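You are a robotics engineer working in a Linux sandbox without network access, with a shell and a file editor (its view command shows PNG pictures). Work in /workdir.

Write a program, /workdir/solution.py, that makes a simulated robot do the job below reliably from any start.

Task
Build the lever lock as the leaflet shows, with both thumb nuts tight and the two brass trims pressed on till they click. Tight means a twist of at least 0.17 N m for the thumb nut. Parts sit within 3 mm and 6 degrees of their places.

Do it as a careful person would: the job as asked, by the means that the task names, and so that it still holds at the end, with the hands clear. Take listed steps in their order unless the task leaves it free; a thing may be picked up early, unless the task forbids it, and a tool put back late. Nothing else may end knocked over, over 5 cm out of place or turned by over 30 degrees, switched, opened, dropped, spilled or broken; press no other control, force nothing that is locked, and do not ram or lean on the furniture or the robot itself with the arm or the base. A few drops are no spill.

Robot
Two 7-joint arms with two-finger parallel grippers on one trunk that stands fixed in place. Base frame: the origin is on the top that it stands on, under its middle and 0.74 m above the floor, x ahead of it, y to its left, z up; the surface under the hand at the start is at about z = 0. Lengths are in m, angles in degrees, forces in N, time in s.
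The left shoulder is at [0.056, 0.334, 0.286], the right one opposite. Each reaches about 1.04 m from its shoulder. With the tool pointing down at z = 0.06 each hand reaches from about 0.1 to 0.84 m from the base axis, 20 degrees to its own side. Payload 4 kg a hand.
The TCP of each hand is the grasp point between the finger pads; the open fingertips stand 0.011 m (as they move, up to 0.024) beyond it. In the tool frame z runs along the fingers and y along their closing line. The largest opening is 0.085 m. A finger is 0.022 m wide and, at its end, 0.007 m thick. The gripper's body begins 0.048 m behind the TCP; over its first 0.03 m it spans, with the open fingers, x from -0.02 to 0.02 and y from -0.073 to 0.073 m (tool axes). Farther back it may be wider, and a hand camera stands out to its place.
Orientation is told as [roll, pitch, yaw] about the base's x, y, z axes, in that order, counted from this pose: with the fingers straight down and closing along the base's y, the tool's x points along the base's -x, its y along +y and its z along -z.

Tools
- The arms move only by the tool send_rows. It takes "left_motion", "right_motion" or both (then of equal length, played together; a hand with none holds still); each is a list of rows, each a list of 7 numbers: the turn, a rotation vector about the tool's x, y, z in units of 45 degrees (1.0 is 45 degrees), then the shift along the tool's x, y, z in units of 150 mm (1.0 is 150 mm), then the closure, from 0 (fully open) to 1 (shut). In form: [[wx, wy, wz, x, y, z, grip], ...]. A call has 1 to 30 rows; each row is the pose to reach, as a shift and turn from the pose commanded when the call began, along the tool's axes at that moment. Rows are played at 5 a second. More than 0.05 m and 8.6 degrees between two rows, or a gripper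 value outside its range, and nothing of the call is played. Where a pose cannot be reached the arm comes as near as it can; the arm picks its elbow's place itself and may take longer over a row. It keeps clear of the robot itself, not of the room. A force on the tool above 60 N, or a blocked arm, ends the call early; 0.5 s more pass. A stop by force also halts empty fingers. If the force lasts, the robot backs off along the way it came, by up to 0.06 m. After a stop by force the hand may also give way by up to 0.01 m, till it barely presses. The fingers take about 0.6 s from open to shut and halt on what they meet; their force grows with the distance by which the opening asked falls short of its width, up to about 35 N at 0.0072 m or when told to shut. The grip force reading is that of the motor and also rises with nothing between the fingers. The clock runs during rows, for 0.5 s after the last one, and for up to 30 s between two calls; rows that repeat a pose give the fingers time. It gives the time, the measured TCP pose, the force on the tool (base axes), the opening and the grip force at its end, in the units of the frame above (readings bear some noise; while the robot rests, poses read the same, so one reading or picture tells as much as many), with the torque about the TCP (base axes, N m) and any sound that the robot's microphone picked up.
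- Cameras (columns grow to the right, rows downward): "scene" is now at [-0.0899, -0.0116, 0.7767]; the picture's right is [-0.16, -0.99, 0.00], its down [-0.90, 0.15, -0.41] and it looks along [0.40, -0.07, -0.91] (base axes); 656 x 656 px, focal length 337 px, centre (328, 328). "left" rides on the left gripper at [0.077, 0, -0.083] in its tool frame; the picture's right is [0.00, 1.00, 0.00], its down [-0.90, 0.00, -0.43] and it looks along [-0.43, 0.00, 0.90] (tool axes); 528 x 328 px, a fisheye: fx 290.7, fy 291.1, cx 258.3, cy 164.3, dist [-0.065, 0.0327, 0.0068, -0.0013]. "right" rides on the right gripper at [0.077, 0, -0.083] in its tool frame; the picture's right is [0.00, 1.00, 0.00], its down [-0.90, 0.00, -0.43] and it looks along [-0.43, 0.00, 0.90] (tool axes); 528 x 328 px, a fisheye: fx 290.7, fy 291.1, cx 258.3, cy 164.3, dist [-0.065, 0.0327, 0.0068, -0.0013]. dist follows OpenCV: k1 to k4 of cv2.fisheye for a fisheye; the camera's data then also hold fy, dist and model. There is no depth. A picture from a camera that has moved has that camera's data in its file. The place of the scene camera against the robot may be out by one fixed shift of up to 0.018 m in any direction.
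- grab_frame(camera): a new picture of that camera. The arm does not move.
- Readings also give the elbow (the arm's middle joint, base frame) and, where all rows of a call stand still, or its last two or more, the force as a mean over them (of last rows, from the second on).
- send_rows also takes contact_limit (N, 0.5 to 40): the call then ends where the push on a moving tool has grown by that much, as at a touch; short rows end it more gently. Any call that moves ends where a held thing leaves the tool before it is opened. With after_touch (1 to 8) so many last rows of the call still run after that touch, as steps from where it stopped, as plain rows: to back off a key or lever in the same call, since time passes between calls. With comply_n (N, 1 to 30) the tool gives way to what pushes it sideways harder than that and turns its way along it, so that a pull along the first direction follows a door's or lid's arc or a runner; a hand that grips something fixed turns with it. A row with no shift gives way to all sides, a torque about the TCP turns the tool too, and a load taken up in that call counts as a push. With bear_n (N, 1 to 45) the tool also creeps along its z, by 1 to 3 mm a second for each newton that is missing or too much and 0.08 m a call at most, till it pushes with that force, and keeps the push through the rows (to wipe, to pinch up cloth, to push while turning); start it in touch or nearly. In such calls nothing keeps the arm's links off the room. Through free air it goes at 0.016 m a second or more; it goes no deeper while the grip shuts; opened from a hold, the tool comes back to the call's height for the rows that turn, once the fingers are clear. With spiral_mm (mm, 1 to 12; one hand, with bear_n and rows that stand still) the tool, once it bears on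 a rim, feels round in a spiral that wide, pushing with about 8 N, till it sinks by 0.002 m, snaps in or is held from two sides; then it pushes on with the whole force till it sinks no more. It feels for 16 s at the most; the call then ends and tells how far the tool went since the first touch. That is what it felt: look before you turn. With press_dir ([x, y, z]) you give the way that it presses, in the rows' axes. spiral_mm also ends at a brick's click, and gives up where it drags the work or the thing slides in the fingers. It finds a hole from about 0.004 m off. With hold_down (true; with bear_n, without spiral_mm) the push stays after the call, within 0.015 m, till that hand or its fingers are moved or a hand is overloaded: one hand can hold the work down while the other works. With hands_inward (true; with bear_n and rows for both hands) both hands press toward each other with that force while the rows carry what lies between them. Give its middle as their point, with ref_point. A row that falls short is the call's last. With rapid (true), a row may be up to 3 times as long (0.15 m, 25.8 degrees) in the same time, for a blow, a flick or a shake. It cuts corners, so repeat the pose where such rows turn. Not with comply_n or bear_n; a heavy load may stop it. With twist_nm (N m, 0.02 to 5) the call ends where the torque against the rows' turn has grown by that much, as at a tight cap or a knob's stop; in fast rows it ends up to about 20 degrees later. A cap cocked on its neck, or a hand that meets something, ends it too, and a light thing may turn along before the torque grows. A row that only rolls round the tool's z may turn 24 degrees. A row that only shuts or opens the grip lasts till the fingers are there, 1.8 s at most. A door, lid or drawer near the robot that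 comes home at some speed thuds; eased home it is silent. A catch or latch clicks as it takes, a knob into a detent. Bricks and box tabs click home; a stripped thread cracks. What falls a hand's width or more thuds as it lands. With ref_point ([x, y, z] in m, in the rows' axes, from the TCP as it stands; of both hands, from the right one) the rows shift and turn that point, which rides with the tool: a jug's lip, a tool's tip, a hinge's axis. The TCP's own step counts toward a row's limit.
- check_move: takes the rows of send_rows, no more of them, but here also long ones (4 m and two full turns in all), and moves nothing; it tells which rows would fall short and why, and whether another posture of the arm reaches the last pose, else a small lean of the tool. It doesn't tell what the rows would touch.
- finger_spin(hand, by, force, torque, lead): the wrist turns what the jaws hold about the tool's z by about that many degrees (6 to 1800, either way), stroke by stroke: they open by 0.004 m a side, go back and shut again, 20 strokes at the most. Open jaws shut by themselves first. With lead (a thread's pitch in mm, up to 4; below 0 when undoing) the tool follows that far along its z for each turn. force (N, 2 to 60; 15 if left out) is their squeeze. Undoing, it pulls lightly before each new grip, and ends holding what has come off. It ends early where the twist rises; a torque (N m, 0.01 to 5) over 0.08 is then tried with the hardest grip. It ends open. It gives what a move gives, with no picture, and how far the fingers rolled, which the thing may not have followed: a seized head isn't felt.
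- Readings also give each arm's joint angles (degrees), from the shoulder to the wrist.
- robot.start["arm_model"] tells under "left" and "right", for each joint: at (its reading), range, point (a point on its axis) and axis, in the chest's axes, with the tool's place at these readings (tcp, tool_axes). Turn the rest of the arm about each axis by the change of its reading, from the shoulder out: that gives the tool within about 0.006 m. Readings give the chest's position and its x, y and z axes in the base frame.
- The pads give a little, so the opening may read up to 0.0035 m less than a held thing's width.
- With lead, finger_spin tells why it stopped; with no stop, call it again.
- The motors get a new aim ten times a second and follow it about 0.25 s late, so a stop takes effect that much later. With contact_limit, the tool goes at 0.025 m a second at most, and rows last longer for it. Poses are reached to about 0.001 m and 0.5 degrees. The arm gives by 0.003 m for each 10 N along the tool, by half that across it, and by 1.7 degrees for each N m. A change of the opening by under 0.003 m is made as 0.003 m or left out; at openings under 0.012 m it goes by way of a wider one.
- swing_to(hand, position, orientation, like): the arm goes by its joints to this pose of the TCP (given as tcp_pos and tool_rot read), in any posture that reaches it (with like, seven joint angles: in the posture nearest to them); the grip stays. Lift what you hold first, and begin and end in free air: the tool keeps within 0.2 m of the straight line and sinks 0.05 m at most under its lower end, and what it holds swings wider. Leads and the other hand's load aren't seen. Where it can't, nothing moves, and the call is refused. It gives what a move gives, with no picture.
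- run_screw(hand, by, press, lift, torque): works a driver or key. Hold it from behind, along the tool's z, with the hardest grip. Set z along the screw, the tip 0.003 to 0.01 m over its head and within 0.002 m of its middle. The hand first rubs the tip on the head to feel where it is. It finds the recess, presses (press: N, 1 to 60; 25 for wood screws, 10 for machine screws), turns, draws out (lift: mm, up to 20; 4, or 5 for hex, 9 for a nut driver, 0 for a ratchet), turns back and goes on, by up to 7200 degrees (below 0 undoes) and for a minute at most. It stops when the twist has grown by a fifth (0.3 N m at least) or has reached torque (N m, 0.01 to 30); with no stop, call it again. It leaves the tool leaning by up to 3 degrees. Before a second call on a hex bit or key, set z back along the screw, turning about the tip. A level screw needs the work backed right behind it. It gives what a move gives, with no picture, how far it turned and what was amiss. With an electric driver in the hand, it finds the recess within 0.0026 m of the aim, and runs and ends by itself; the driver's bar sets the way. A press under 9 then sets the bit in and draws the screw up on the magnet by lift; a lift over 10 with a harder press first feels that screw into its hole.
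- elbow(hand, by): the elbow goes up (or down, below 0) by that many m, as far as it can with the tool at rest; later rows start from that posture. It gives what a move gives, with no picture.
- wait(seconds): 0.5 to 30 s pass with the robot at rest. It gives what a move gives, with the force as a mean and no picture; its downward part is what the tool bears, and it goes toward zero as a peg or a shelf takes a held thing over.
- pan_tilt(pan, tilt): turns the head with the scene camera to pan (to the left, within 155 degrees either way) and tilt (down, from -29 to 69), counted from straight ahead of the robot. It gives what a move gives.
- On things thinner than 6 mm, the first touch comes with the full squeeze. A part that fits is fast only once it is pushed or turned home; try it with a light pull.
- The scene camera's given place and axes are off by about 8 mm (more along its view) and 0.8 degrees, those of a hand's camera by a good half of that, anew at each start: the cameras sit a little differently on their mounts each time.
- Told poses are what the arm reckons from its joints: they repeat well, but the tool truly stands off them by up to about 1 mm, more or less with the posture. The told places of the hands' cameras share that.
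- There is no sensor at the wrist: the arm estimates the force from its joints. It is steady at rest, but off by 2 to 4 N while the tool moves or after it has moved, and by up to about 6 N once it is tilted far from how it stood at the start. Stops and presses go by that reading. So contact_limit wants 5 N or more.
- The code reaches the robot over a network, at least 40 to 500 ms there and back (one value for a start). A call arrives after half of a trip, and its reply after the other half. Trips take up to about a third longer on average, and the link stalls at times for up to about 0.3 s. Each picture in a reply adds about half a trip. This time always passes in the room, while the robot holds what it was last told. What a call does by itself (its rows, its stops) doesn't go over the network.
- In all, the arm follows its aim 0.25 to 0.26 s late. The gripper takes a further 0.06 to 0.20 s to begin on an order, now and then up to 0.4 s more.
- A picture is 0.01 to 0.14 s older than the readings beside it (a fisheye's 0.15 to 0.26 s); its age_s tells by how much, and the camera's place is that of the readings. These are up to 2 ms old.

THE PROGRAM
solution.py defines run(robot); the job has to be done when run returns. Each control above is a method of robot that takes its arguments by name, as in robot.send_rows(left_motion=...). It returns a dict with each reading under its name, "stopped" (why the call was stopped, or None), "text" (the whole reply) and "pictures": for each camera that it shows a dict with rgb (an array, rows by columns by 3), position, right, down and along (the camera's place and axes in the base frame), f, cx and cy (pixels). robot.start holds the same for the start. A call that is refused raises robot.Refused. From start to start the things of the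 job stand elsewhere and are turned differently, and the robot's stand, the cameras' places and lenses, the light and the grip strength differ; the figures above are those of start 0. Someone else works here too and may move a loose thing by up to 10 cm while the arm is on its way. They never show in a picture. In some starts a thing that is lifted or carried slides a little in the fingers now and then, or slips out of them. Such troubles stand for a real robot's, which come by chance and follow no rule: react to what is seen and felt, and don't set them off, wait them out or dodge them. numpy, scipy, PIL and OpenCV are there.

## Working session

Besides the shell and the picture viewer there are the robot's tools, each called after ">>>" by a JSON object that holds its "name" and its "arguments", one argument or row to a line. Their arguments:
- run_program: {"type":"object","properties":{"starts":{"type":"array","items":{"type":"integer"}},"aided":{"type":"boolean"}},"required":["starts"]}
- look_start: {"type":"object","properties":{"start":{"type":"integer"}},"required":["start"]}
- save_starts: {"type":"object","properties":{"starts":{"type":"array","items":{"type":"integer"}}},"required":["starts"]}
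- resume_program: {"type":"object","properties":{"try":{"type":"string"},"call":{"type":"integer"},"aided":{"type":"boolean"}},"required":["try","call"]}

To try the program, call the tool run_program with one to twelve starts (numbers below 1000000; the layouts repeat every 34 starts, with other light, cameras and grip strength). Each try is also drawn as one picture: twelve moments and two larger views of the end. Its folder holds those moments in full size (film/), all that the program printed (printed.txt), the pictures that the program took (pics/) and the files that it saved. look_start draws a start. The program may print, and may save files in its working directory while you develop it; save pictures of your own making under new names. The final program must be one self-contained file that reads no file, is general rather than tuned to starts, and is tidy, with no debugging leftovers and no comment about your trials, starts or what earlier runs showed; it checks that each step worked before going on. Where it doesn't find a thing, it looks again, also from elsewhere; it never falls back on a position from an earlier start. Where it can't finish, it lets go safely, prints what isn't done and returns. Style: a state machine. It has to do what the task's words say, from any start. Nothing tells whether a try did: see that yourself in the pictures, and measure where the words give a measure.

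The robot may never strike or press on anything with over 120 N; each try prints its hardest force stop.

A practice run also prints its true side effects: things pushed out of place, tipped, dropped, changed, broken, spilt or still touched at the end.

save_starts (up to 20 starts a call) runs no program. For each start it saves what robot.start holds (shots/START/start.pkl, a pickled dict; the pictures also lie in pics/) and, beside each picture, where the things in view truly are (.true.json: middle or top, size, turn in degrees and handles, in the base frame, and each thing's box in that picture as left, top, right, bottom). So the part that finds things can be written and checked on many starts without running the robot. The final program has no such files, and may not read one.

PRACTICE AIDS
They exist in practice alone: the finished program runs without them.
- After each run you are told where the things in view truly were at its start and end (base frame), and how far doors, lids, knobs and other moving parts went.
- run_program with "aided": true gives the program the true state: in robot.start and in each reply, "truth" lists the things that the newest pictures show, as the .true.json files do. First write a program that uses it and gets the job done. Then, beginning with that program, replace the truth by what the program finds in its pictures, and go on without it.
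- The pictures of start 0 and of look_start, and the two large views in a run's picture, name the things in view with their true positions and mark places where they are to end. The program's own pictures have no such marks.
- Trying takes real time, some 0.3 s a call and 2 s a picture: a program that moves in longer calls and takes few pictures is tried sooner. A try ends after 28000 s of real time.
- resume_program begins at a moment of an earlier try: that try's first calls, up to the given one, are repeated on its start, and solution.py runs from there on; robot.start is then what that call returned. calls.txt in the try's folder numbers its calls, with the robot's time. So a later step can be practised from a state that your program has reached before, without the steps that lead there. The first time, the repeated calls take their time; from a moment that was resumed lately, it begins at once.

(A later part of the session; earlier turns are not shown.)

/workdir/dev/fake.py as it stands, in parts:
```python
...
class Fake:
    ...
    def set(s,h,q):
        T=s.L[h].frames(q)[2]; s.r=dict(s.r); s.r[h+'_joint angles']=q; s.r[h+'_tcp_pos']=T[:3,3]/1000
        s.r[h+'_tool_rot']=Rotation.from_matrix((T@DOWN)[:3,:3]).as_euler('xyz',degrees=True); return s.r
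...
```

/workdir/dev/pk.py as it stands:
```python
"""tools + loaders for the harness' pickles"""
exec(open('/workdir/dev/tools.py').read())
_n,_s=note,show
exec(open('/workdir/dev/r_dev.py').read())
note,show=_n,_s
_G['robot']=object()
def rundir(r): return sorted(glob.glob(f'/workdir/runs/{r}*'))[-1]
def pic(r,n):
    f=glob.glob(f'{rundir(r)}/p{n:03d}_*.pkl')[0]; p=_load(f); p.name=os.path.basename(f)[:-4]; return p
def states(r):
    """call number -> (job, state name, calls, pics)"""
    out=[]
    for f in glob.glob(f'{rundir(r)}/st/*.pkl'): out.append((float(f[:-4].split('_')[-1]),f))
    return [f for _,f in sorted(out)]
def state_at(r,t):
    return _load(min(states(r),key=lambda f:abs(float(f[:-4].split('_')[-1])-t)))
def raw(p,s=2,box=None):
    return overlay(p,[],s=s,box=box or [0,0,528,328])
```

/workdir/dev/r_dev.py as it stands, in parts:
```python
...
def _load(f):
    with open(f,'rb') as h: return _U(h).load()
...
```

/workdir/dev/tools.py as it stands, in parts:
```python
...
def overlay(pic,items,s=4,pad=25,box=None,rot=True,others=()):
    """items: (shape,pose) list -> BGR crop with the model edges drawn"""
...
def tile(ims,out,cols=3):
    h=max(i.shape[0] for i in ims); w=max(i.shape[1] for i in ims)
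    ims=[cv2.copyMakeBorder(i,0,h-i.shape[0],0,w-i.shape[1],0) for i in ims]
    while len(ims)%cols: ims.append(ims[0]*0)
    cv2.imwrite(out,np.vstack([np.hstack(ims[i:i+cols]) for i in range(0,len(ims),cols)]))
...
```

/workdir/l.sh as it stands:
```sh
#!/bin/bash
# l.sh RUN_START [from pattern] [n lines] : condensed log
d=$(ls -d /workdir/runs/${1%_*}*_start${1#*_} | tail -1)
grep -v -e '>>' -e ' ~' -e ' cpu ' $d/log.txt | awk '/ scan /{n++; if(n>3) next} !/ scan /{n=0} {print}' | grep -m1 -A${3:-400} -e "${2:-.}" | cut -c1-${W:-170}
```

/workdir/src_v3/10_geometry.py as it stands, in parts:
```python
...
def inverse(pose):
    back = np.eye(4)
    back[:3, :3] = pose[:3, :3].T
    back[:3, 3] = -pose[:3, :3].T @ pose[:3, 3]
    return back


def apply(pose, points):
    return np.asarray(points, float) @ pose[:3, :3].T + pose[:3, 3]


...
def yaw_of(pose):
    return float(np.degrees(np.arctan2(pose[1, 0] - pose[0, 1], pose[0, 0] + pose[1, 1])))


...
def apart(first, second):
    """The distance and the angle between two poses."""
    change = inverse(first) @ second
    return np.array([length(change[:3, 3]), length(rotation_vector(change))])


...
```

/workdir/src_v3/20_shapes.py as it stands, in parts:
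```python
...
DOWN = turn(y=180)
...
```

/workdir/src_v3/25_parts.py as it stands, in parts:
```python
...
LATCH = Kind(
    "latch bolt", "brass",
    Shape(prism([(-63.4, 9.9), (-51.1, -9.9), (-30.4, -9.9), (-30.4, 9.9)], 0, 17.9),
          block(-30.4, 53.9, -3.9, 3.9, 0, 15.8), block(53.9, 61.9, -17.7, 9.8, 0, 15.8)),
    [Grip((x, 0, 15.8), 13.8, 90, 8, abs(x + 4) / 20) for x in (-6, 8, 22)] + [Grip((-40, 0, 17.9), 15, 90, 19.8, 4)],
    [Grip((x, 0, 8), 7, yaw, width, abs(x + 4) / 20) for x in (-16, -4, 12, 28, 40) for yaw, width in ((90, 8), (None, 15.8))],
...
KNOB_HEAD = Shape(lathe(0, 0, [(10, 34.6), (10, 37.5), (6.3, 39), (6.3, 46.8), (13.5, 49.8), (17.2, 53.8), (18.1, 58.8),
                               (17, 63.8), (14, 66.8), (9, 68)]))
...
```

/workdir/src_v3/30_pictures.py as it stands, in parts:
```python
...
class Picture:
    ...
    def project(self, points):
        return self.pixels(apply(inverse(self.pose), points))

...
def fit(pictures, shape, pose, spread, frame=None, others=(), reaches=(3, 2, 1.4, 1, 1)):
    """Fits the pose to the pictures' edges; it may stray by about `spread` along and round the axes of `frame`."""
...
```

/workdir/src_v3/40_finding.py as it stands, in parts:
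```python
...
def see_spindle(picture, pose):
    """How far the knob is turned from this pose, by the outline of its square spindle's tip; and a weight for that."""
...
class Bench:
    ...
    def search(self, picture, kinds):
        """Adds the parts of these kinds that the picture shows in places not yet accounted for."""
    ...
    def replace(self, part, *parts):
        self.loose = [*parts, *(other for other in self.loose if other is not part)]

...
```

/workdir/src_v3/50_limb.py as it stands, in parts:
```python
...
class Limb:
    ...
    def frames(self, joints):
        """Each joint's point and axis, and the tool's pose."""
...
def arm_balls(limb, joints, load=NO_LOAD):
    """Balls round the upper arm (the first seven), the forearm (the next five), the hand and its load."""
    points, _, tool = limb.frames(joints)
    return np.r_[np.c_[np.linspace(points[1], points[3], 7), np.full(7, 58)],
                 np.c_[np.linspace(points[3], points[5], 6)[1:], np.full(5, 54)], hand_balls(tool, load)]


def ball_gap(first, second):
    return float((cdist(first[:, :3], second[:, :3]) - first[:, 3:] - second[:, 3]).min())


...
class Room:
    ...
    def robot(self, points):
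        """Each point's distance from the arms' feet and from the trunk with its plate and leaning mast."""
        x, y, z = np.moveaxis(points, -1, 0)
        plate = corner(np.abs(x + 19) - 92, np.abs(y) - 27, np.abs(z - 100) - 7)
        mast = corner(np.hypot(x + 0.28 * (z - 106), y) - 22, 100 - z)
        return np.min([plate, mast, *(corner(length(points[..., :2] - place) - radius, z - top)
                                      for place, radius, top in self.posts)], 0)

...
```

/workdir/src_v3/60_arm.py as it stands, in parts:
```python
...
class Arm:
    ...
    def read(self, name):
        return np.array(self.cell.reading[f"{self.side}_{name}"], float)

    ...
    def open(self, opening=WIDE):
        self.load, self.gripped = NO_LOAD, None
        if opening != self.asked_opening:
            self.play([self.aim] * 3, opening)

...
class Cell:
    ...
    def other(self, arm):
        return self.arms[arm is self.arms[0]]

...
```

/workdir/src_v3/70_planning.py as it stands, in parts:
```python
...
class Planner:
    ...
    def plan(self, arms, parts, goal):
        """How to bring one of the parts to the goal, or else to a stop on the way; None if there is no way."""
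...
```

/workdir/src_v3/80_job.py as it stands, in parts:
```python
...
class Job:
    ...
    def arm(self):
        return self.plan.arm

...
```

```bash
cd /workdir && for d in runs/02[67]_*; do python - $d <<'E'
import sys,re,numpy as np
L=open(sys.argv[1]+'/log.txt').read().split('\n'); k=''
out=[]
for l in L:
    m=re.search(r' plan (.*) (left|right) ',l)
    if m: k=m.group(1)
    m=re.search(r'align .* held \S+ \[(.*?)\] \[(.*?)\]',l)
    if m:
        t,r=(np.array(x.split(),float) for x in m.groups())
        if np.linalg.norm(t)>1.7 or np.linalg.norm(r)>2.5 or k=='knob': out.append('%s t%s r%s'%(k[:6],np.round(t,1).tolist(),np.round(r,1).tolist()))
print(sys.argv[1][5:],' | '.join(out).replace(', ',' '))
E
done
```

```text
026_start136 
026_start137 
026_start138 knob t[0.6 -0.0 -1.1] r[0.6 -0.3 0.0]
026_start139 knob t[0.7 0.0 -0.7] r[0.1 -0.1 -0.0]
026_start141 knob t[0.8 -0.1 -0.2] r[0.4 -0.5 0.0]
026_start143 key ba t[3.3 0.1 -3.6] r[-0.0 -3.2 -0.4] | key ba t[1.5 0.0 -1.4] r[-0.1 -3.3 -0.2] | key ba t[-1.2 -0.0 0.2] r[-0.0 -12.2 -0.2] | key ba t[3.3 0.1 -2.8] r[-0.0 -3.1 0.2] | key ba t[-1.5 0.1 6.0] r[-0.0 6.4 -0.0] | key ba t[-2.7 -0.2 8.4] r[0.0 17.8 0.1] | key ba t[-1.2 0.1 4.0] r[0.0 2.6 -0.2] | clear  t[0.6 -0.1 6.7] r[-0.1 -0.1 -0.0] | round  t[0.8 -0.1 1.5] r[-0.1 3.7 -0.0]
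026_start144 knob t[-0.2 0.0 -0.0] r[-0.1 -0.8 0.0]
026_start145 knob t[0.4 0.1 -0.0] r[0.4 0.0 -0.1]
026_start146 oval t t[0.3 -0.2 0.1] r[-0.3 0.3 3.4] | knob t[0.4 -0.2 -0.5] r[0.2 -0.4 0.0]
026_start148 
026_start150 knob t[0.7 -0.1 -0.6] r[0.2 -0.4 -0.0]
026_start152 knob t[-0.3 -0.1 -0.1] r[-0.2 -0.7 0.0]
027_start174 clear  t[0.8 -0.0 4.2] r[0.0 2.5 0.0] | knob t[0.2 -0.0 -0.1] r[0.4 0.0 -0.0]
027_start181 spring t[1.2 -0.2 5.4] r[-0.0 24.4 0.4]
027_start187 
027_start188 knob t[1.2 -0.1 -1.5] r[-0.3 -0.0 0.0]
027_start189 knob t[0.1 -0.1 0.3] r[0.2 -0.5 -0.1]
027_start190 knob t[0.4 0.0 -0.0] r[0.5 -0.4 -0.0]
027_start191 
027_start192 clear  t[-0.8 -0.1 4.2] r[0.1 -0.1 0.0] | knob t[0.6 0.1 -0.8] r[-0.3 0.0 0.0]
027_start193 
027_start194 clear  t[-0.6 0.0 3.3] r[0.0 -0.6 -0.1] | thumb  t[6.8 -0.2 -5.2] r[0.2 20.5 -0.6]
027_start195 
027_start196 
```

```bash
cd /workdir && cat > /tmp/a.py <<'E'
exec(open('/workdir/dev/pk.py').read())
import json
for R,a,b in (('027_start188',840,880),):
    for l in open(f'runs/{R}/aims.txt'):
        n,side,st,aim,tool,j,f=json.loads(l)
        if a<=n<=b:
            aim,tool=np.array(aim),np.array(tool)
            print(n,side,st,tool[:3,3],'yaw %.1f aim %.1f'%(yaw_of(tool@DOWN),yaw_of(aim@DOWN)),np.array(f))
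    job,name,_,_=state_at(R,1958)
    print(name,yaw_of(job.bench.case),job.bench.case[:3,3],[(k.name,round(yaw_of(p),1)) for k,p in job.bench.fitted])
E
OMP_NUM_THREADS=1 python /tmp/a.py 2>&1 | tail -30; grep -A22 "^#87[2-4] " runs/027_start188/text.txt | grep -e '^#' -e right_wrist -e right_ft -e stopped -e heard -e right_width
```

```text
840 right False [ 547.  -426.6   97.5] yaw 153.2 aim 153.1 [-1.1 -0.4  1.2]
841 right False [ 547.2 -426.8   72.6] yaw 153.2 aim 153.1 [-1.4  0.1  1.5]
842 right False [ 547.3 -426.8   73.1] yaw 153.2 aim 153.1 [-1.5  0.2  1.6]
843 right False [ 546.7 -426.7   93. ] yaw 153.2 aim 153.1 [-1.6 -0.2  0.1]
844 right False [ 546.6 -426.6   92.6] yaw 153.2 aim 153.1 [-1.7 -0.1  0.2]
846 right False [ 546.8 -426.5  107.7] yaw 153.2 aim 153.1 [-2.2 -0.7 -0.7]
848 right False [ 547.  -426.8  108.3] yaw -177.1 aim -176.9 [-1.9 -0.3 -1.7]
850 right False [ 546.8 -426.5  107.9] yaw 123.2 aim 123.1 [-1.9 -1.5 -1.1]
852 right False [ 546.7 -426.5  132.9] yaw 93.3 aim 93.1 [-1.6 -0.3 -1.1]
854 right False [ 547.2 -427.1  133.3] yaw 153.1 aim 153.1 [-2.7  0.1 -1.2]
856 right False [ 546.4 -426.6  132.9] yaw -147.1 aim -146.9 [-2.2 -1.2 -0.9]
858 right False [ 546.7 -426.3  132.5] yaw -147.0 aim -146.9 [-2.5 -1.4 -0.8]
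869 right False [ 285.2 -138.2  137.1] yaw -143.5 aim -143.8 [-2.5  0.  -0.2]
871 right False [ 284.3 -139.4  131.9] yaw -144.1 aim -143.8 [-2.5  0.   0.4]
872 right False [ 284.6 -138.6   97.4] yaw -144.0 aim -143.8 [-2.4 -0.5  1.4]
873 right False [ 284.6 -138.6   97.4] yaw -144.0 aim -143.8 [-3.  -0.9  5.9]
874 right False [ 284.6 -138.6   97.4] yaw -144.0 aim -143.8 [-2.9 -0.9  6. ]
875 right False [ 284.5 -138.7   97.3] yaw -144.0 aim -143.8 [-2.5 -0.4  0.3]
876 right False [ 285.1 -139.5  110.7] yaw -144.0 aim -143.8 [-2.3 -0.9 -0.2]
877 right False [ 284.2 -139.2  140.5] yaw -144.0 aim -143.8 [-2.2 -0.2 -0.6]
878 right False [ 284.4 -139.1  140.6] yaw -144.0 aim -143.8 [-1.7 -0.1 -0.7]
inspect -90.04521790477081 [ 293.05 -110.26    0.  ] [('spring', -1.1), ('latch bolt', 0.4), ('snib', 0.2), ('follower', 0.2), ('dead bolt', 0.1), ('red lever', 0.2), ('blue lever', -0.5), ('yellow lever', -0.1), ('green lever', -1.3), ('purple lever', -0.1), ('sleeve', -0.1), ('sleeve', -0.3), ('key barrel', -2.1), ('clear plate', 0.2), ('thumb nut', 0.0), ('thumb nut', 0.0), ('oval trim', 1.6), ('round trim', 0.3), ('key', -0.8)]
#872 send_rows {'contact_limit': 6}
right_ft_force: [-2.4, -0.5, 1.4]
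right_wrist_torque: [0.14, -0.33, 0.03]
right_width: 0.0353
#873 send_rows {'contact_limit': 6}
right_ft_force: [-3.0, -0.9, 5.9]
right_wrist_torque: [0.1, -0.28, 0.03]
right_width: 0.0353
#874 send_rows {}
right_ft_force: [-2.9, -0.9, 6.0]
right_wrist_torque: [0.11, -0.28, 0.03]
right_width: 0.0353
```

```bash
cd /workdir && cat > /tmp/a.py <<'E'
exec(open('/workdir/dev/pk.py').read())
ims=[]
for d in sorted(glob.glob('runs/02[67]_*')):
    R=os.path.basename(d)
    if 'gauge [' not in open(d+'/log.txt').read(): continue
    for f in states(R)[-8:]:
        job,name,_,n=_load(f)
        if name=='insert' and len(job.bench.fitted)==19:
            p=pic(R,n); pose=p.tool@job.plan.held
            pose=fit([p],KNOB_HEAD,pose,[1,1,1,0.5,0.5,0])
            print(R,p.name,np.array(see_spindle(p,pose)))
            c=p.project(apply(pose,[0,0,8])); p.name=R[5:]
            ims.append(overlay(p,[],s=5,box=[int(c[0]-28),int(c[1]-24),int(c[0]+28),int(c[1]+24)]))
tile(ims,'v/m.png',5)
E
OMP_NUM_THREADS=1 python /tmp/a.py 2>&1 | tail -30
```

```text
Traceback (most recent call last):
  File "/tmp/a.py", line 14, in <module>
    tile(ims,'v/m.png',5)
    ~~~~^^^^^^^^^^^^^^^^^
  File "<string>", line 31, in tile
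ValueError: max() iterable argument is empty
```

View /workdir/v/m.png

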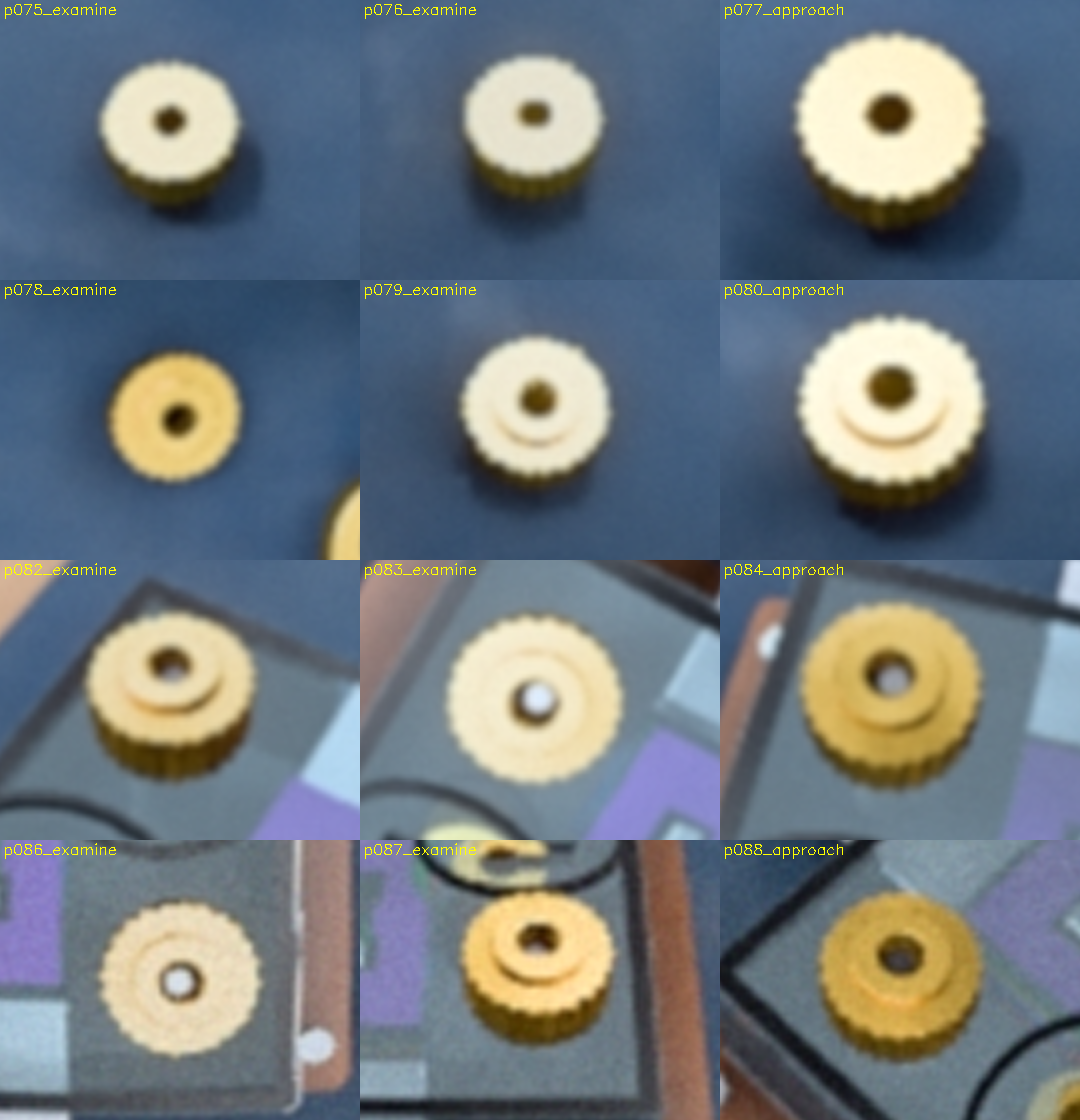

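```bash
cd /workdir && sed -i "s/if name=='insert' and/if name=='align' and/; s/p=pic(R,n);/p=pic(R,n+1);/" /tmp/a.py && OMP_NUM_THREADS=1 python /tmp/a.py 2>&1 | tail -30
```

```text
026_start138 p075_align [-24.42   0.13]
026_start139 p067_align [-14.08   0.21]
026_start141 p072_align [44.15  0.25]
026_start144 p074_align [-42.45   0.25]
026_start145 p072_align [-4.06  0.07]
026_start146 p072_align [-1.96  0.14]
026_start150 p075_align [-18.43   0.17]
026_start152 p072_align [6.91 0.29]
027_start174 p107_align [-31.19   0.1 ]
027_start188 p093_align [36.87  0.21]
027_start189 p144_align [-1.67  0.03]
027_start190 p096_align [-34.26   0.13]
027_start192 p099_align [6.35 0.2 ]
```

View /workdir/v/m.png

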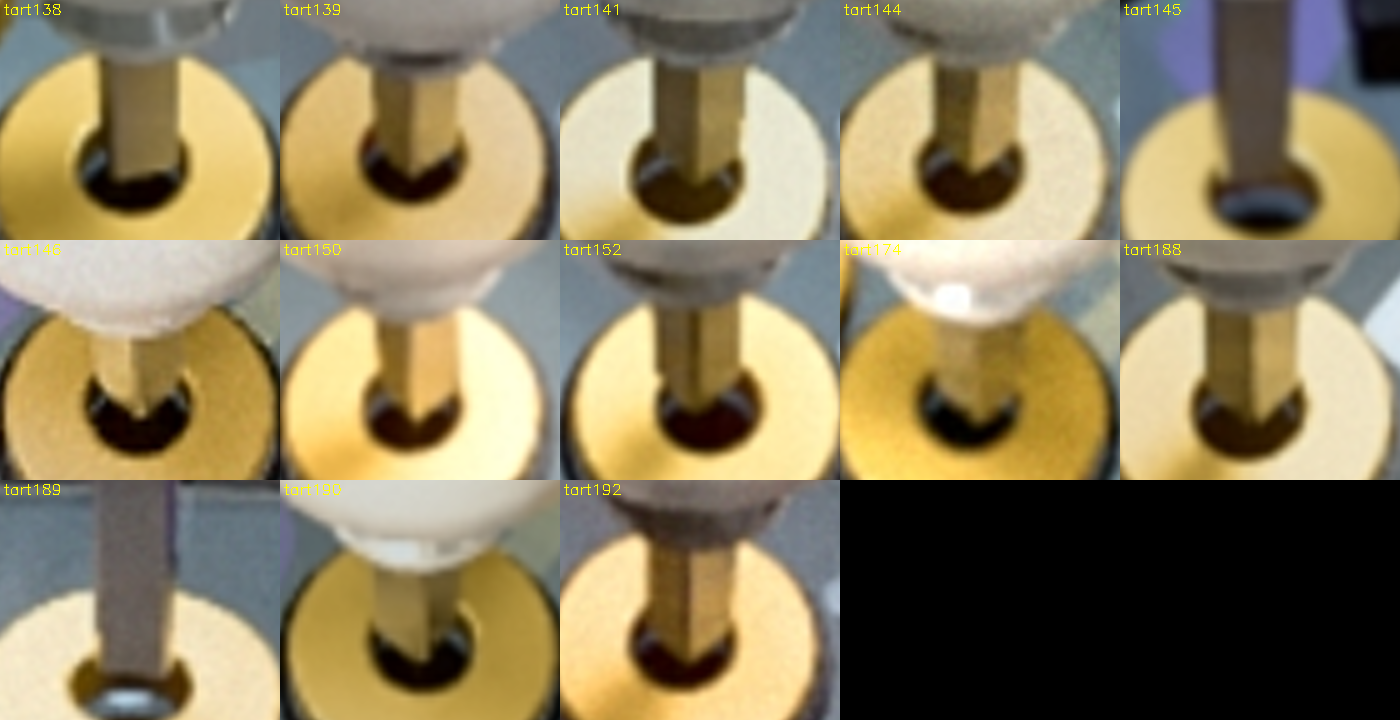

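```bash
cd /workdir && W=150 ./l.sh 027_189 "INJECT thumb" 200 | grep -e examined -e plan -e TROUBLE -e insert -e tight -e '!!' | head -42; echo; W=150 ./l.sh 027_193 "INJECT" 30
```

```text
681 1446s TROUBLE carry it slipped out of the left hand
687 1461s examined 0.79 [46.80 452.34 8.65] [-28.76 -0.38 2.14] 22.15 [290.50 22.21]
687 1461s plan thumb nut left 4.09 False 32.05 10.00 3.46 0.84 23.40 0.00
718 1522s insert [0.86 1.11 5.10] [0.00 1.90 -0.30]
729 1536s examined 0.84 [317.33 216.84 5.85] [4.25 -2.07 -0.65] 0.43 [123.88 0.54]
729 1536s plan thumb nut left 0.89 True 0.43 0.00 0.29 0.60 23.40 0.00
747 1572s insert [-0.10 0.65 -0.75] [1.10 -0.10 3.60]
758 1645s TROUBLE screw it did not run down tight
766 1656s examined 0.69 [305.62 328.78 55.65] [0.23 -0.28 -2.06] 0.62 [1.60 6.23]
766 1656s plan thumb nut left 1.30 True 0.62 0.00 0.70 0.60 23.40 0.00
783 1690s insert [0.35 0.96 -0.15] [0.50 1.30 5.20]
796 1778s TROUBLE screw it did not run down tight
806 1794s examined 0.73 [305.01 328.51 55.47] [-0.06 -0.80 -2.24] 1.73 [1.80 6.54]
806 1794s plan thumb nut right 2.36 True 4.77 5.00 0.91 0.84 23.40 0.00
823 1827s insert [-0.25 -0.27 -1.51] [-1.30 0.40 3.70]
831 1876s TROUBLE screw it did not run down tight
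841 1895s examined 0.78 [306.17 329.03 57.04] [0.69 0.01 0.00] 0.00 [0.93 0.08]
841 1895s plan thumb nut left 1.07 True 5.00 5.00 0.53 0.54 23.40 0.00
859 1930s insert [0.21 1.07 0.04] [2.30 2.40 5.40]
873 2026s TROUBLE screw it did not run down tight
882 2042s examined 0.68 [305.14 328.61 58.53] [0.11 -0.64 1.44] 178.79 [1.37 178.80]
882 2042s plan thumb nut right 28.86 False 57.20 55.00 5.32 4.59 23.40 69.00
920 2113s insert [-0.18 0.51 -2.36] [-1.40 -0.70 2.90]
934 2138s examined 0.92 [320.90 228.05 11.63] [7.82 9.13 -17.25] 89.53 [111.79 89.53]
934 2138s plan thumb nut right 2.84 False 5.57 25.00 0.59 2.28 23.40 59.00
951 2172s insert [-0.21 -0.09 0.40] [-1.10 -0.20 6.30]
963 2188s examined 0.97 [312.99 214.99 6.47] [-0.09 -3.93 -5.24] 0.00 [124.97 0.63]
963 2188s plan thumb nut right 1.29 True 5.00 5.00 0.46 0.84 23.40 0.00
983 2224s insert [-0.63 0.14 7.13] [0.80 0.30 1.50]
1011 2426s tight -0.07
1016 2433s plan oval trim left 7.03 True 10.00 10.00 0.91 1.92 34 0.00
1042 2483s insert [-0.21 0.59 1.29] [1.30 0.20 0.80]
1056 2513s !! send_rows None ['heard: snap']
1058 2517s plan round trim left 3.04 True 5.00 5.00 0.43 1.21 33 0.00
1077 2548s insert [0.21 0.47 2.34] [0.80 1.40 -1.50]
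1108 2610s !! send_rows stopped in row 2 (left hand): the held thing left the tool; the commanded pose is now the measured one []
1136 2660s !! send_rows stopped in row 2 (right hand): the held thing left the tool; the commanded pose is now the measured one ['heard: snap']
1136 2660s plan key left 1.47 True 5.00 5.00 0.48 0.99 4.80 0.00
1163 2712s insert [-0.31 0.30 -0.95] [1.40 0.00 3.10]
1169 2721s plan knob left 2.30 True 10.00 10.00 1.41 0.89 36 0.00
1194 2762s TROUBLE carry it slipped out of the left hand
1202 2773s examined 0.44 [176.80 356.07 12.02] [-35.28 148.37 -21.99] 76.35 [118.54 81.61]

142 358s INJECT follower case [25.11 1.37 69.29]
144 362s TROUBLE carry it slipped out of the left hand
153 378s sits 0.58 [0.51 0.26 0.10] [0.06 0.14 0.36]
153 378s sits 0.48 [-0.31 0.12 0.00] [-0.06 -0.05 -2.02]
153 378s identify [0.24 0.66]
153 378s examined 0.66 [447.47 -6.00 30.63] [11.92 -0.04 -5.92] 89.52 [11.84 124.66]
160 392s sits 0.59 [0.42 0.78 0.06] [-0.06 -0.03 -0.52]
160 392s sits 0.54 [0.03 0.49 0.01] [-0.09 -0.04 -1.02]
160 392s identify [0.62 0.64]
160 392s examined 0.64 [447.39 -6.55 33.51] [-0.08 -0.55 2.88] 90.56 [11.41 136.79]
167 407s sits 0.49 [-0.48 0.59 -0.02] [-0.09 0.08 -1.72]
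167 407s sits 0.61 [-0.34 0.72 0.00] [-0.02 -0.02 -1.91]
167 407s identify [0.61 0.64]
167 407s examined 0.64 [447.42 -5.68 32.53] [0.04 0.86 -0.98] 90.40 [11.48 126.52]
174 422s sits 0.64 [0.38 0.71 0.11] [-0.07 0.01 0.57]
174 422s sits 0.59 [-0.39 0.83 0.05] [0.02 0.03 -0.14]
174 422s identify [0.59 0.70]
174 422s examined 0.70 [447.63 -6.13 30.25] [0.21 -0.45 -2.28] 89.73 [12.09 124.74]
174 422s TROUBLE choose too many tries to find a way to take it
```

```bash
cd /workdir && W=150 ./l.sh 027_190 "INJECT blue" 40 | grep -e examined -e plan -e TROUBLE -e insert -e closed -e down -e '!!' | head -16; echo; W=150 ./l.sh 027_192 "INJECT dead" 40 | grep -e examined -e plan -e TROUBLE -e insert -e closed -e down -e '!!' | head -16; echo;  W=150 ./l.sh 027_194 "INJECT sleeve" 40 | grep -e examined -e plan -e TROUBLE -e insert -e closed -e down -e '!!' | head -14; grep -h "!!" runs/027_start192/log.txt | cut -c1-260 | tail -4
```

```text
252 458s TROUBLE carry it slipped out of the left hand
262 471s examined 0.72 [451.73 81.82 7.09] [0.04 5.57 -12.88] 157.72 [121.58 157.76]
262 471s plan blue lever right 52.27 False 14.28 55.00 4.34 5.54 63.00 117.00
270 492s down [0.06 0.01 -0.26] 66.00 66.40
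271 493s closed 62.80 63.00 [1.80 0.90 0.30]
285 512s insert [0.23 0.43 0.46] [0.50 3.90 8.40]
298 528s examined 0.79 [454.54 -161.91 2.52] [-5.71 5.32 -9.88] 179.59 [165.98 179.71]
298 528s plan blue lever right 11.50 False 48.17 55.00 4.05 5.47 26.00 77.00
306 546s down [-0.05 -0.61 0.05] 36.00 35.60
307 548s closed 0.00 26.00
308 550s TROUBLE grasp the fingers did not close on it
318 564s examined 0.82 [457.42 -175.23 2.25] [1.59 -14.34 -0.27] 180.00 [179.09 180.00]
318 564s plan blue lever right 11.48 False 48.00 55.00 4.04 5.47 26.00 77.00
326 581s down [-0.03 -0.12 0.25] 36.00 36.40
327 583s closed 26.00 26.00 [1.90 0.80 1.70]
340 603s insert [0.39 -0.30 0.21] [0.50 1.80 7.50]

191 363s TROUBLE carry it slipped out of the left hand
199 372s examined 0.48 [224.60 386.79 35.90] [-8.88 1.58 -23.71] 109.05 [9.60 110.21]
205 396s examined 0.62 [236.67 388.45 51.87] [12.07 1.66 15.97] 16.58 [17.42 16.83]
205 396s plan dead bolt left 3.85 False 20.56 5.00 2.44 0.44 28.00 0.00
212 420s down [0.01 0.38 -0.53] 34.00 34.40
213 421s !! send_rows stopped in row 1 (left hand): the force on the tool passed its limit at 60 N (the readings are from after the stop); the command
213 421s closed 0.00 28.00
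214 423s !! send_rows None ['stops so far: 1, the hardest at 60 N']
214 423s TROUBLE grasp the fingers did not close on it
215 424s !! send_rows None ['stops so far: 1, the hardest at 60 N']
216 426s !! send_rows None ['stops so far: 1, the hardest at 60 N']
217 427s !! swing_to None ['stops so far: 1, the hardest at 60 N']
218 429s !! send_rows None ['stops so far: 1, the hardest at 60 N']
220 430s !! send_rows None ['stops so far: 1, the hardest at 60 N']
221 432s !! swing_to None ['stops so far: 1, the hardest at 60 N']
222 432s plan red lever right 7.19 True 20.00 20.00 2.37 3.02 26 0.00

383 696s TROUBLE carry it slipped out of the right hand
392 709s examined 0.47 [326.34 -14.90 47.37] [-99.84 -10.56 -9.48] 89.61 [44.37 89.72]
392 709s plan sleeve right 5.94 False 15.19 55.82 1.46 5.81 14.30 21.00
404 744s examined 0.52 [327.15 -8.18 47.13] [-5.80 -41.05 0.46] 89.94 [49.00 90.03]
404 744s plan sleeve right 5.83 False 22.41 59.17 2.12 5.57 14.30 13.00
411 767s down [-0.06 0.31 -0.10] 24.30 24.40
412 768s closed 0.00 14.30
413 770s TROUBLE grasp the fingers did not close on it
423 787s examined 0.55 [382.90 6.54 29.67] [55.46 14.51 -17.46] 89.58 [61.46 89.69]
423 787s plan sleeve right 25.15 False 0.58 55.05 0.97 6.14 24.70 35.00
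430 812s down [0.07 0.34 -0.26] 29.20 29.60
431 814s closed 24.80 24.70 [0.50 1.40 0.10]
443 831s insert [-0.34 -0.05 -2.50] [-0.80 -0.40 -0.60]
456 852s examined 0.88 [388.11 -161.96 7.23] [-11.98 5.33 -17.77] 89.96 [122.74 90.16]
959 2059s !! send_rows None ['stops so far: 1, the hardest at 60 N']
960 2061s !! send_rows None ['stops so far: 1, the hardest at 60 N']
961 2062s !! send_rows None ['stops so far: 1, the hardest at 60 N']
962 2064s !! send_rows None ['stops so far: 1, the hardest at 60 N']
```

```bash
cd /workdir && W=150 ./l.sh 027_187 "INJECT" 34 | grep -e examined -e plan -e TROUBLE -e insert -e closed -e down -e '!!' | head -22; cat > /tmp/a.py <<'E'
exec(open('/workdir/dev/pk.py').read())
R='027_start187'
ims=[];c=0
for f in states(R):
    job,name,calls,n=_load(f)
    if name=='release' and not job.plan.final and c<2:
        c+=1
        P=job.plan; print(name,n,'down in part',-P.put.pose[2,:3],'tool in part\n',inverse(P.held)[:3],'put tool z',P.put.tool[:3,2],'y',P.put.tool[:3,1],P.put.opening,'take down',-P.take.pose[2,:3], 'lowest',apply(P.put.pose,LATCH.shape.points)[:,2].min())
        for m in (n+1,n+2):
            p=pic(R,m); ims.append(overlay(p,[(LATCH.shape,P.put.pose)],s=2.5,pad=(110,80)))
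print(LATCH.shape.centre)
tile(ims,'v/m.png',2)
E
OMP_NUM_THREADS=1 python /tmp/a.py 2>&1 | tail -30
```

```text
109 278s TROUBLE carry it slipped out of the left hand
117 288s examined 0.74 [263.48 542.54 13.66] [7.12 21.99 -17.30] 91.14 [135.63 107.66]
117 288s plan latch bolt left 4.74 False 13.78 55.00 1.27 6.15 15.80 35.00
124 309s down [-0.11 0.56 -0.68] 25.80 26.20
125 310s closed 16.10 15.80 [1.10 2.40 2.10]
138 332s insert [0.02 0.15 -1.58] [2.30 1.70 1.30]
150 349s examined 0.76 [92.49 582.33 14.05] [-11.31 2.20 -9.57] 89.65 [282.39 179.40]
150 349s plan latch bolt left 4.07 False 13.57 55.00 1.15 6.15 15.80 35.00
158 372s down [0.24 0.36 0.15] 25.80 25.90
159 374s closed 16.10 15.80 [2.10 0.20 0.80]
175 396s insert [0.21 -0.15 -2.19] [3.10 -0.50 0.10]
187 413s examined 0.75 [92.47 582.17 13.95] [-11.33 2.04 -12.22] 89.62 [282.32 179.32]
187 413s plan latch bolt left 4.08 False 13.70 55.00 1.16 6.15 15.80 35.00
194 436s down [-0.13 -0.48 0.14] 25.80 25.50
195 437s closed 16.10 15.80 [1.60 -0.50 0.80]
204 453s insert [-0.13 0.24 -2.29] [1.60 -1.90 1.10]
216 470s examined 0.74 [91.25 581.84 14.04] [-12.55 1.71 -12.13] 90.29 [283.13 177.99]
216 470s plan latch bolt left 4.07 False 13.59 55.00 1.15 6.15 15.80 35.00
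223 492s down [0.09 -0.06 -0.02] 25.80 25.50
224 494s closed 16.10 15.80 [-0.20 1.00 3.50]
240 516s insert [-0.07 -0.28 -2.40] [3.50 -0.80 -1.80]
252 534s examined 0.74 [83.14 579.24 13.61] [-20.66 -0.90 -12.56] 89.36 [288.47 172.34]
release 7 down in part [-0. -0. -1.] tool in part
 [[-0.62  0.   -0.79 11.03]
 [-0.    1.   -0.    0.  ]
 [ 0.79  0.   -0.62 24.3 ]] put tool z [-0.79 -0.   -0.62] y [0. 1. 0.] 22.8 take down [-0.  0. -1.] lowest 8.881784197001252e-16
release 14 down in part [-0.14  0.56 -0.82] tool in part
 [[  0.97   0.    -0.24  16.47]
 [  0.24   0.     0.97 -17.45]
 [  0.    -1.     0.     8.  ]] put tool z [-0.79 -0.2  -0.57] y [ 0.56  0.14 -0.82] 25.8 take down [-0.    1.    0.02] lowest 0.0
[-4.31 -0.24  8.16]
```

View /workdir/v/m.png

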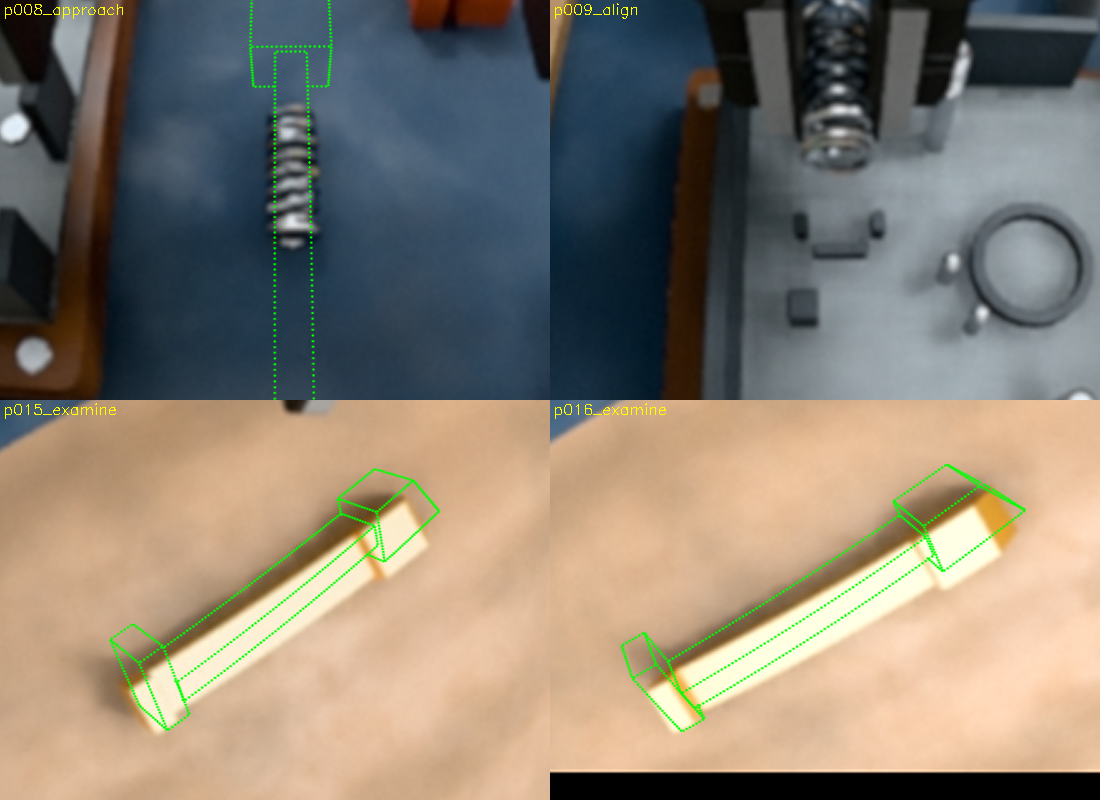

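```bash
cd /workdir && cat > /tmp/a.py <<'E'
exec(open('/workdir/dev/pk.py').read())
import re,ast
def calls(R):
    out={};cur=None
    for l in open(f'runs/{R}/text.txt'):
        if l.startswith('#'): n=int(l[1:].split()[0]); cur=out[n]=dict(head=l)
        elif ':' in l and cur is not None:
            k,v=l.split(':',1); cur[k]=v.strip()
    return out
for R in ('027_start191','027_start187','027_start188','026_start148'):
    C=calls(R); job=_load(states(R)[5])[0]; room=job.cell.room
    seen=0
    for l in open(f'runs/{R}/log.txt'):
        if 'REFUSED' in l and seen<(10 if '191' in R else 2):
            seen+=1
            n=int(l.split()[0]); a=ast.literal_eval(l[l.index('{'):]); side=a['hand']; arm=job.cell.arms[side=='right']; oth=job.cell.other(arm)
            prev=C[max(k for k in C if k<=n)]
            j0=np.array(eval(prev[side+'_joint angles'])); jo=np.array(eval(prev[oth.side+'_joint angles'])); j1=np.array(a['like'])
            B=lambda j:arm_balls(arm.limb,j)
            print(R[-3:],n,side,'from',j0.round(0),'to',j1.round(0),'step',apart(arm.limb.frames(j0)[2],arm.limb.frames(j1)[2]).round(0),'other %.0f'%ball_gap(B(j1),arm_balls(oth.limb,jo)),'robot %.0f'%(room.robot(B(j1)[3:,:3])-B(j1)[3:,3]).min(),'self %.0f'%ball_gap(B(j1)[:5],B(j1)[12:]))
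print(arm.limb.limit)
E
OMP_NUM_THREADS=1 python /tmp/a.py 2>&1 | tail -30
```

```text
191 538 left from [ 56.  17.  13. 137. -63.  18.  28.] to [  14.   28.  -43.  136. -126.  -16.   75.] step [49. 16.] other 169 robot 88 self 136
191 542 left from [ 55.  21.  10. 138. -70.  10.  14.] to [  29.   23.  -25.  137. -131.  -10.   64.] step [18. 10.] other 169 robot 90 self 135
191 545 left from [ 64.  22.  21. 138. -67.  11.   3.] to [  32.   23.  -21.  137. -132.  -11.   59.] step [18.  8.] other 175 robot 91 self 134
191 548 left from [ 77.  24.  35. 139. -68.  15.  -4.] to [  40.   22.  -12.  138. -147.  -12.   66.] step [23.  9.] other 185 robot 91 self 132
191 551 left from [ 80.  25.  39. 139. -62.  16. -14.] to [  51.   21.    1.  138. -164.  -12.   80.] step [22.  7.] other 189 robot 91 self 132
191 554 left from [ 81.  25.  41. 138. -60.  16. -20.] to [  50.   21.   -1.  138. -158.  -12.   72.] step [19.  6.] other 190 robot 91 self 132
191 557 left from [ 83.  26.  44. 138. -58.  18. -24.] to [  49.   21.   -1.  138. -158.  -12.   69.] step [17.  5.] other 191 robot 92 self 132
191 560 left from [ 82.  26.  43. 138. -57.  17. -27.] to [  58.   20.   10.  138. -168.   -9.   78.] step [15.  6.] other 182 robot 92 self 134
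191 563 left from [ 83.  27.  44. 137. -57.  18. -29.] to [  55.   20.    7.  138. -165.  -10.   73.] step [12.  5.] other 183 robot 92 self 134
191 574 left from [ 50.  22.  -0. 138. -57.   8. -15.] to [  20.   26.  -39.  137. -120.  -15.   40.] step [26. 10.] other 188 robot 89 self 132
187 14 right from [ 50.  43.  -2.  57. -14.  83. 101.] to [ 80.  48.  -0.  65.   3.  57. -13.] step [254.  82.] other 22 robot 1 self 303
187 16 right from [ 49.  43.  -2.  54. -14.  86. 100.] to [ 80.  48.  -0.  65.   3.  57. -13.] step [262.  82.] other 22 robot 1 self 303
188 469 left from [ 45.  38.  -1.  62.  -9.  81. -29.] to [ 74.  61.  -0.  41. -20.  80. -85.] step [383.  33.] other 0 robot 3 self 327
188 471 left from [ 45.  37.  -1.  59.  -9.  84. -29.] to [ 74.  61.  -0.  41. -20.  80. -85.] step [392.  33.] other 0 robot 3 self 327
148 127 left from [  61.   36.  -47.  100. -149.  -57.   24.] to [ 52.  36. -23.  93. -75.   0.  24.] step [364.  72.] other 105 robot 84 self 275
148 128 left from [  61.   36.  -47.  100. -149.  -57.   24.] to [ 57.  29. -23. 101. -75.   0.  18.] step [303.  74.] other 31 robot 44 self 258
[175. 126. 175. 145. 175. 117. 175.]
```

```bash
cd /workdir && cat > /tmp/b.py <<'E'
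import glob,ast,numpy as np,os
np.set_printoptions(suppress=True,linewidth=200)
def calls(R):
    out={};cur=None
    for l in open(f'{R}/text.txt'):
        if l.startswith('#'): n=int(l[1:].split()[0]); cur=out[n]=dict(head=l)
        elif ':' in l and cur is not None:
            k,v=l.split(':',1); cur[k]=v.strip()
    return out
tot=0;neg=0;dev=[]
for R in sorted(glob.glob('runs/02[67]_*')):
    C=calls(R); prev=None
    for n,c in C.items():
        if ' swing_to ' in c['head'] and prev:
            a=eval(c['head'][c['head'].index('{'):],{'np':np}); s=a['hand']
            j0,j1,like=np.array(eval(prev[s+'_joint angles'])),np.array(eval(c[s+'_joint angles'])),np.array(a['like'])
            tot+=1; neg+=j1[5]<0; d=np.abs(j1-like).max()
            if (j0[5]*j1[5]<0 or abs(like[5])<15 or d>12) and 'stopped' not in c.get('stopped',''): print(R[-3:],n,s,j0.round(0),j1.round(0),'like',like.round(0) if d>5 else '')
        if 'left_joint angles' in c: prev=c
print(tot,neg)
E
python /tmp/b.py | cut -c1-170 | tail -50
```

```text
138 723 left [ -8.   9.   1. 138.   3.  48.   7.] [-19.  -2.  12. 102.   0.  80.   7.] like [-32.  -1.  -0. 102.  -0.  80.   7.]
139 324 left [-25.   8.   1. 136.   6.  40.  36.] [-44.  -2.  19. 102.   1.  79.  35.] like [-64.  -1.   0. 102.  -0.  80.  36.]
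141 266 left [ 20.  12.  -6. 137.  28.  44.  42.] [-30.  -1.  17.  76.   0. 105.  42.] like [-48.  -0.  -0.  75.  -0. 105.  42.]
141 267 left [-30.  -1.  17.  76.   0. 105.  42.] [-30.  -1.  17.  76.   0. 105.  42.] like [-48.  -0.  -0.  75.  -0. 105.  42.]
141 665 left [ 19.   7.   3. 137.  -1.  36.  -1.] [-16.  -2.  16. 102.   0.  80.  -1.] like [-32.  -1.  -0. 102.  -0.  80.  -1.]
144 191 left [ -2.  10.  -2. 134.   1.  42.   0.] [-32.  -2.  16. 102.   1.  79.  -1.] like [-48.  -1.  -0. 102.  -0.  80.   0.]
148 118 left [  42.   43.    2.   75.   -2.   63. -129.] [ 52.  40. -22.  88. -73.   3. -54.] like 
148 119 left [ 52.  40. -22.  88. -73.   3. -54.] [  62.   37.  -45.  101. -148.  -55.   23.] like 
174 328 left [142.  -0.  -2.  75.  -0. 105. -47.] [154.  -1.  15. 125.  -0.  56. 115.] like [ 66.   2. -73. 123.   1.  56. 114.]
188 484 right [-87.  12. -49. 139.   5.  47. 153.] [-45.   1. -16. 128.   0.  52.  76.] like [-29.   0.  -0. 129.  -0.  51.  76.]
189 372 left [-45.  27.  30. 140. -32.  25.  36.] [-45.  27.  30. 140. -32.  25.  36.] like [-43.  26.  23. 139. -28.  24.  20.]
189 497 left [-24.   9.   2. 135.   5.  41.  37.] [-35.  -2.  13. 102.   0.  80.  36.] like [-48.  -1.  -0. 102.  -0.  80.  37.]
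189 548 left [  1.   8.   0. 135.   1.  37.  -1.] [-33.  -2.  14. 102.   0.  79.  -2.] like [-48.  -1.  -0. 102.  -0.  80.  -1.]
189 799 left [-19.   9. -21. 135.   5.  37.  42.] [-51.  -2.  12. 102.   0.  80.  42.] like [-64.  -1.   0. 102.  -0.  80.  42.]
189 800 left [-51.  -2.  12. 102.   0.  80.  42.] [-51.  -2.  12. 102.   0.  80.  41.] like [-64.  -1.  -0. 102.  -0.  80.  42.]
189 1111 left [  -4.    7.    1.  137.    6.   39. -135.] [ -44.   -2.   20.  102.    0.   80. -135.] like [ -64.   -1.   -0.  102.   -0.   80. -135.]
190 520 right [ 19.  -1.   3. 102.   0.  80. -46.] [ -4.  -1.  27.  76.   1. 105. -47.] like [-32.  -0.  -0.  75.  -0. 105. -46.]
191 541 left [ 56.  17.  13. 137. -63.  18.  28.] [ 47.  21.   1. 138. -77.   9.  32.] like 
191 542 left [ 47.  21.   1. 138. -77.   9.  32.] [ 55.  21.  10. 138. -70.  10.  14.] like 
191 545 left [ 55.  21.  10. 138. -70.  10.  14.] [ 64.  22.  21. 138. -67.  11.   3.] like 
191 571 left [ 46.  22.  -6. 136. -13.  19. -24.] [ 42.  22. -11. 136. -26.  14. -20.] like 
191 572 left [ 42.  22. -11. 136. -26.  14. -20.] [ 40.  23. -14. 136. -37.  10. -18.] like 
191 573 left [ 40.  23. -14. 136. -37.  10. -18.] [ 43.  23.  -9. 137. -54.   8. -10.] like 
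191 574 left [ 43.  23.  -9. 137. -54.   8. -10.] [ 50.  22.  -0. 138. -57.   8. -15.] like 
194 41 right [ 56.   6.  -1. 116. -14.  67. 129.] [ 25.  -1.  24.  76.   0. 105. 129.] like [  0.  -0.   0.  75.   0. 105. 129.]
194 642 right [ 56.  22.  -2. 114.   1.  44.  -2.] [ 54.   9.  -2. 141.  -4.  15.   8.] like 
4823 1
```

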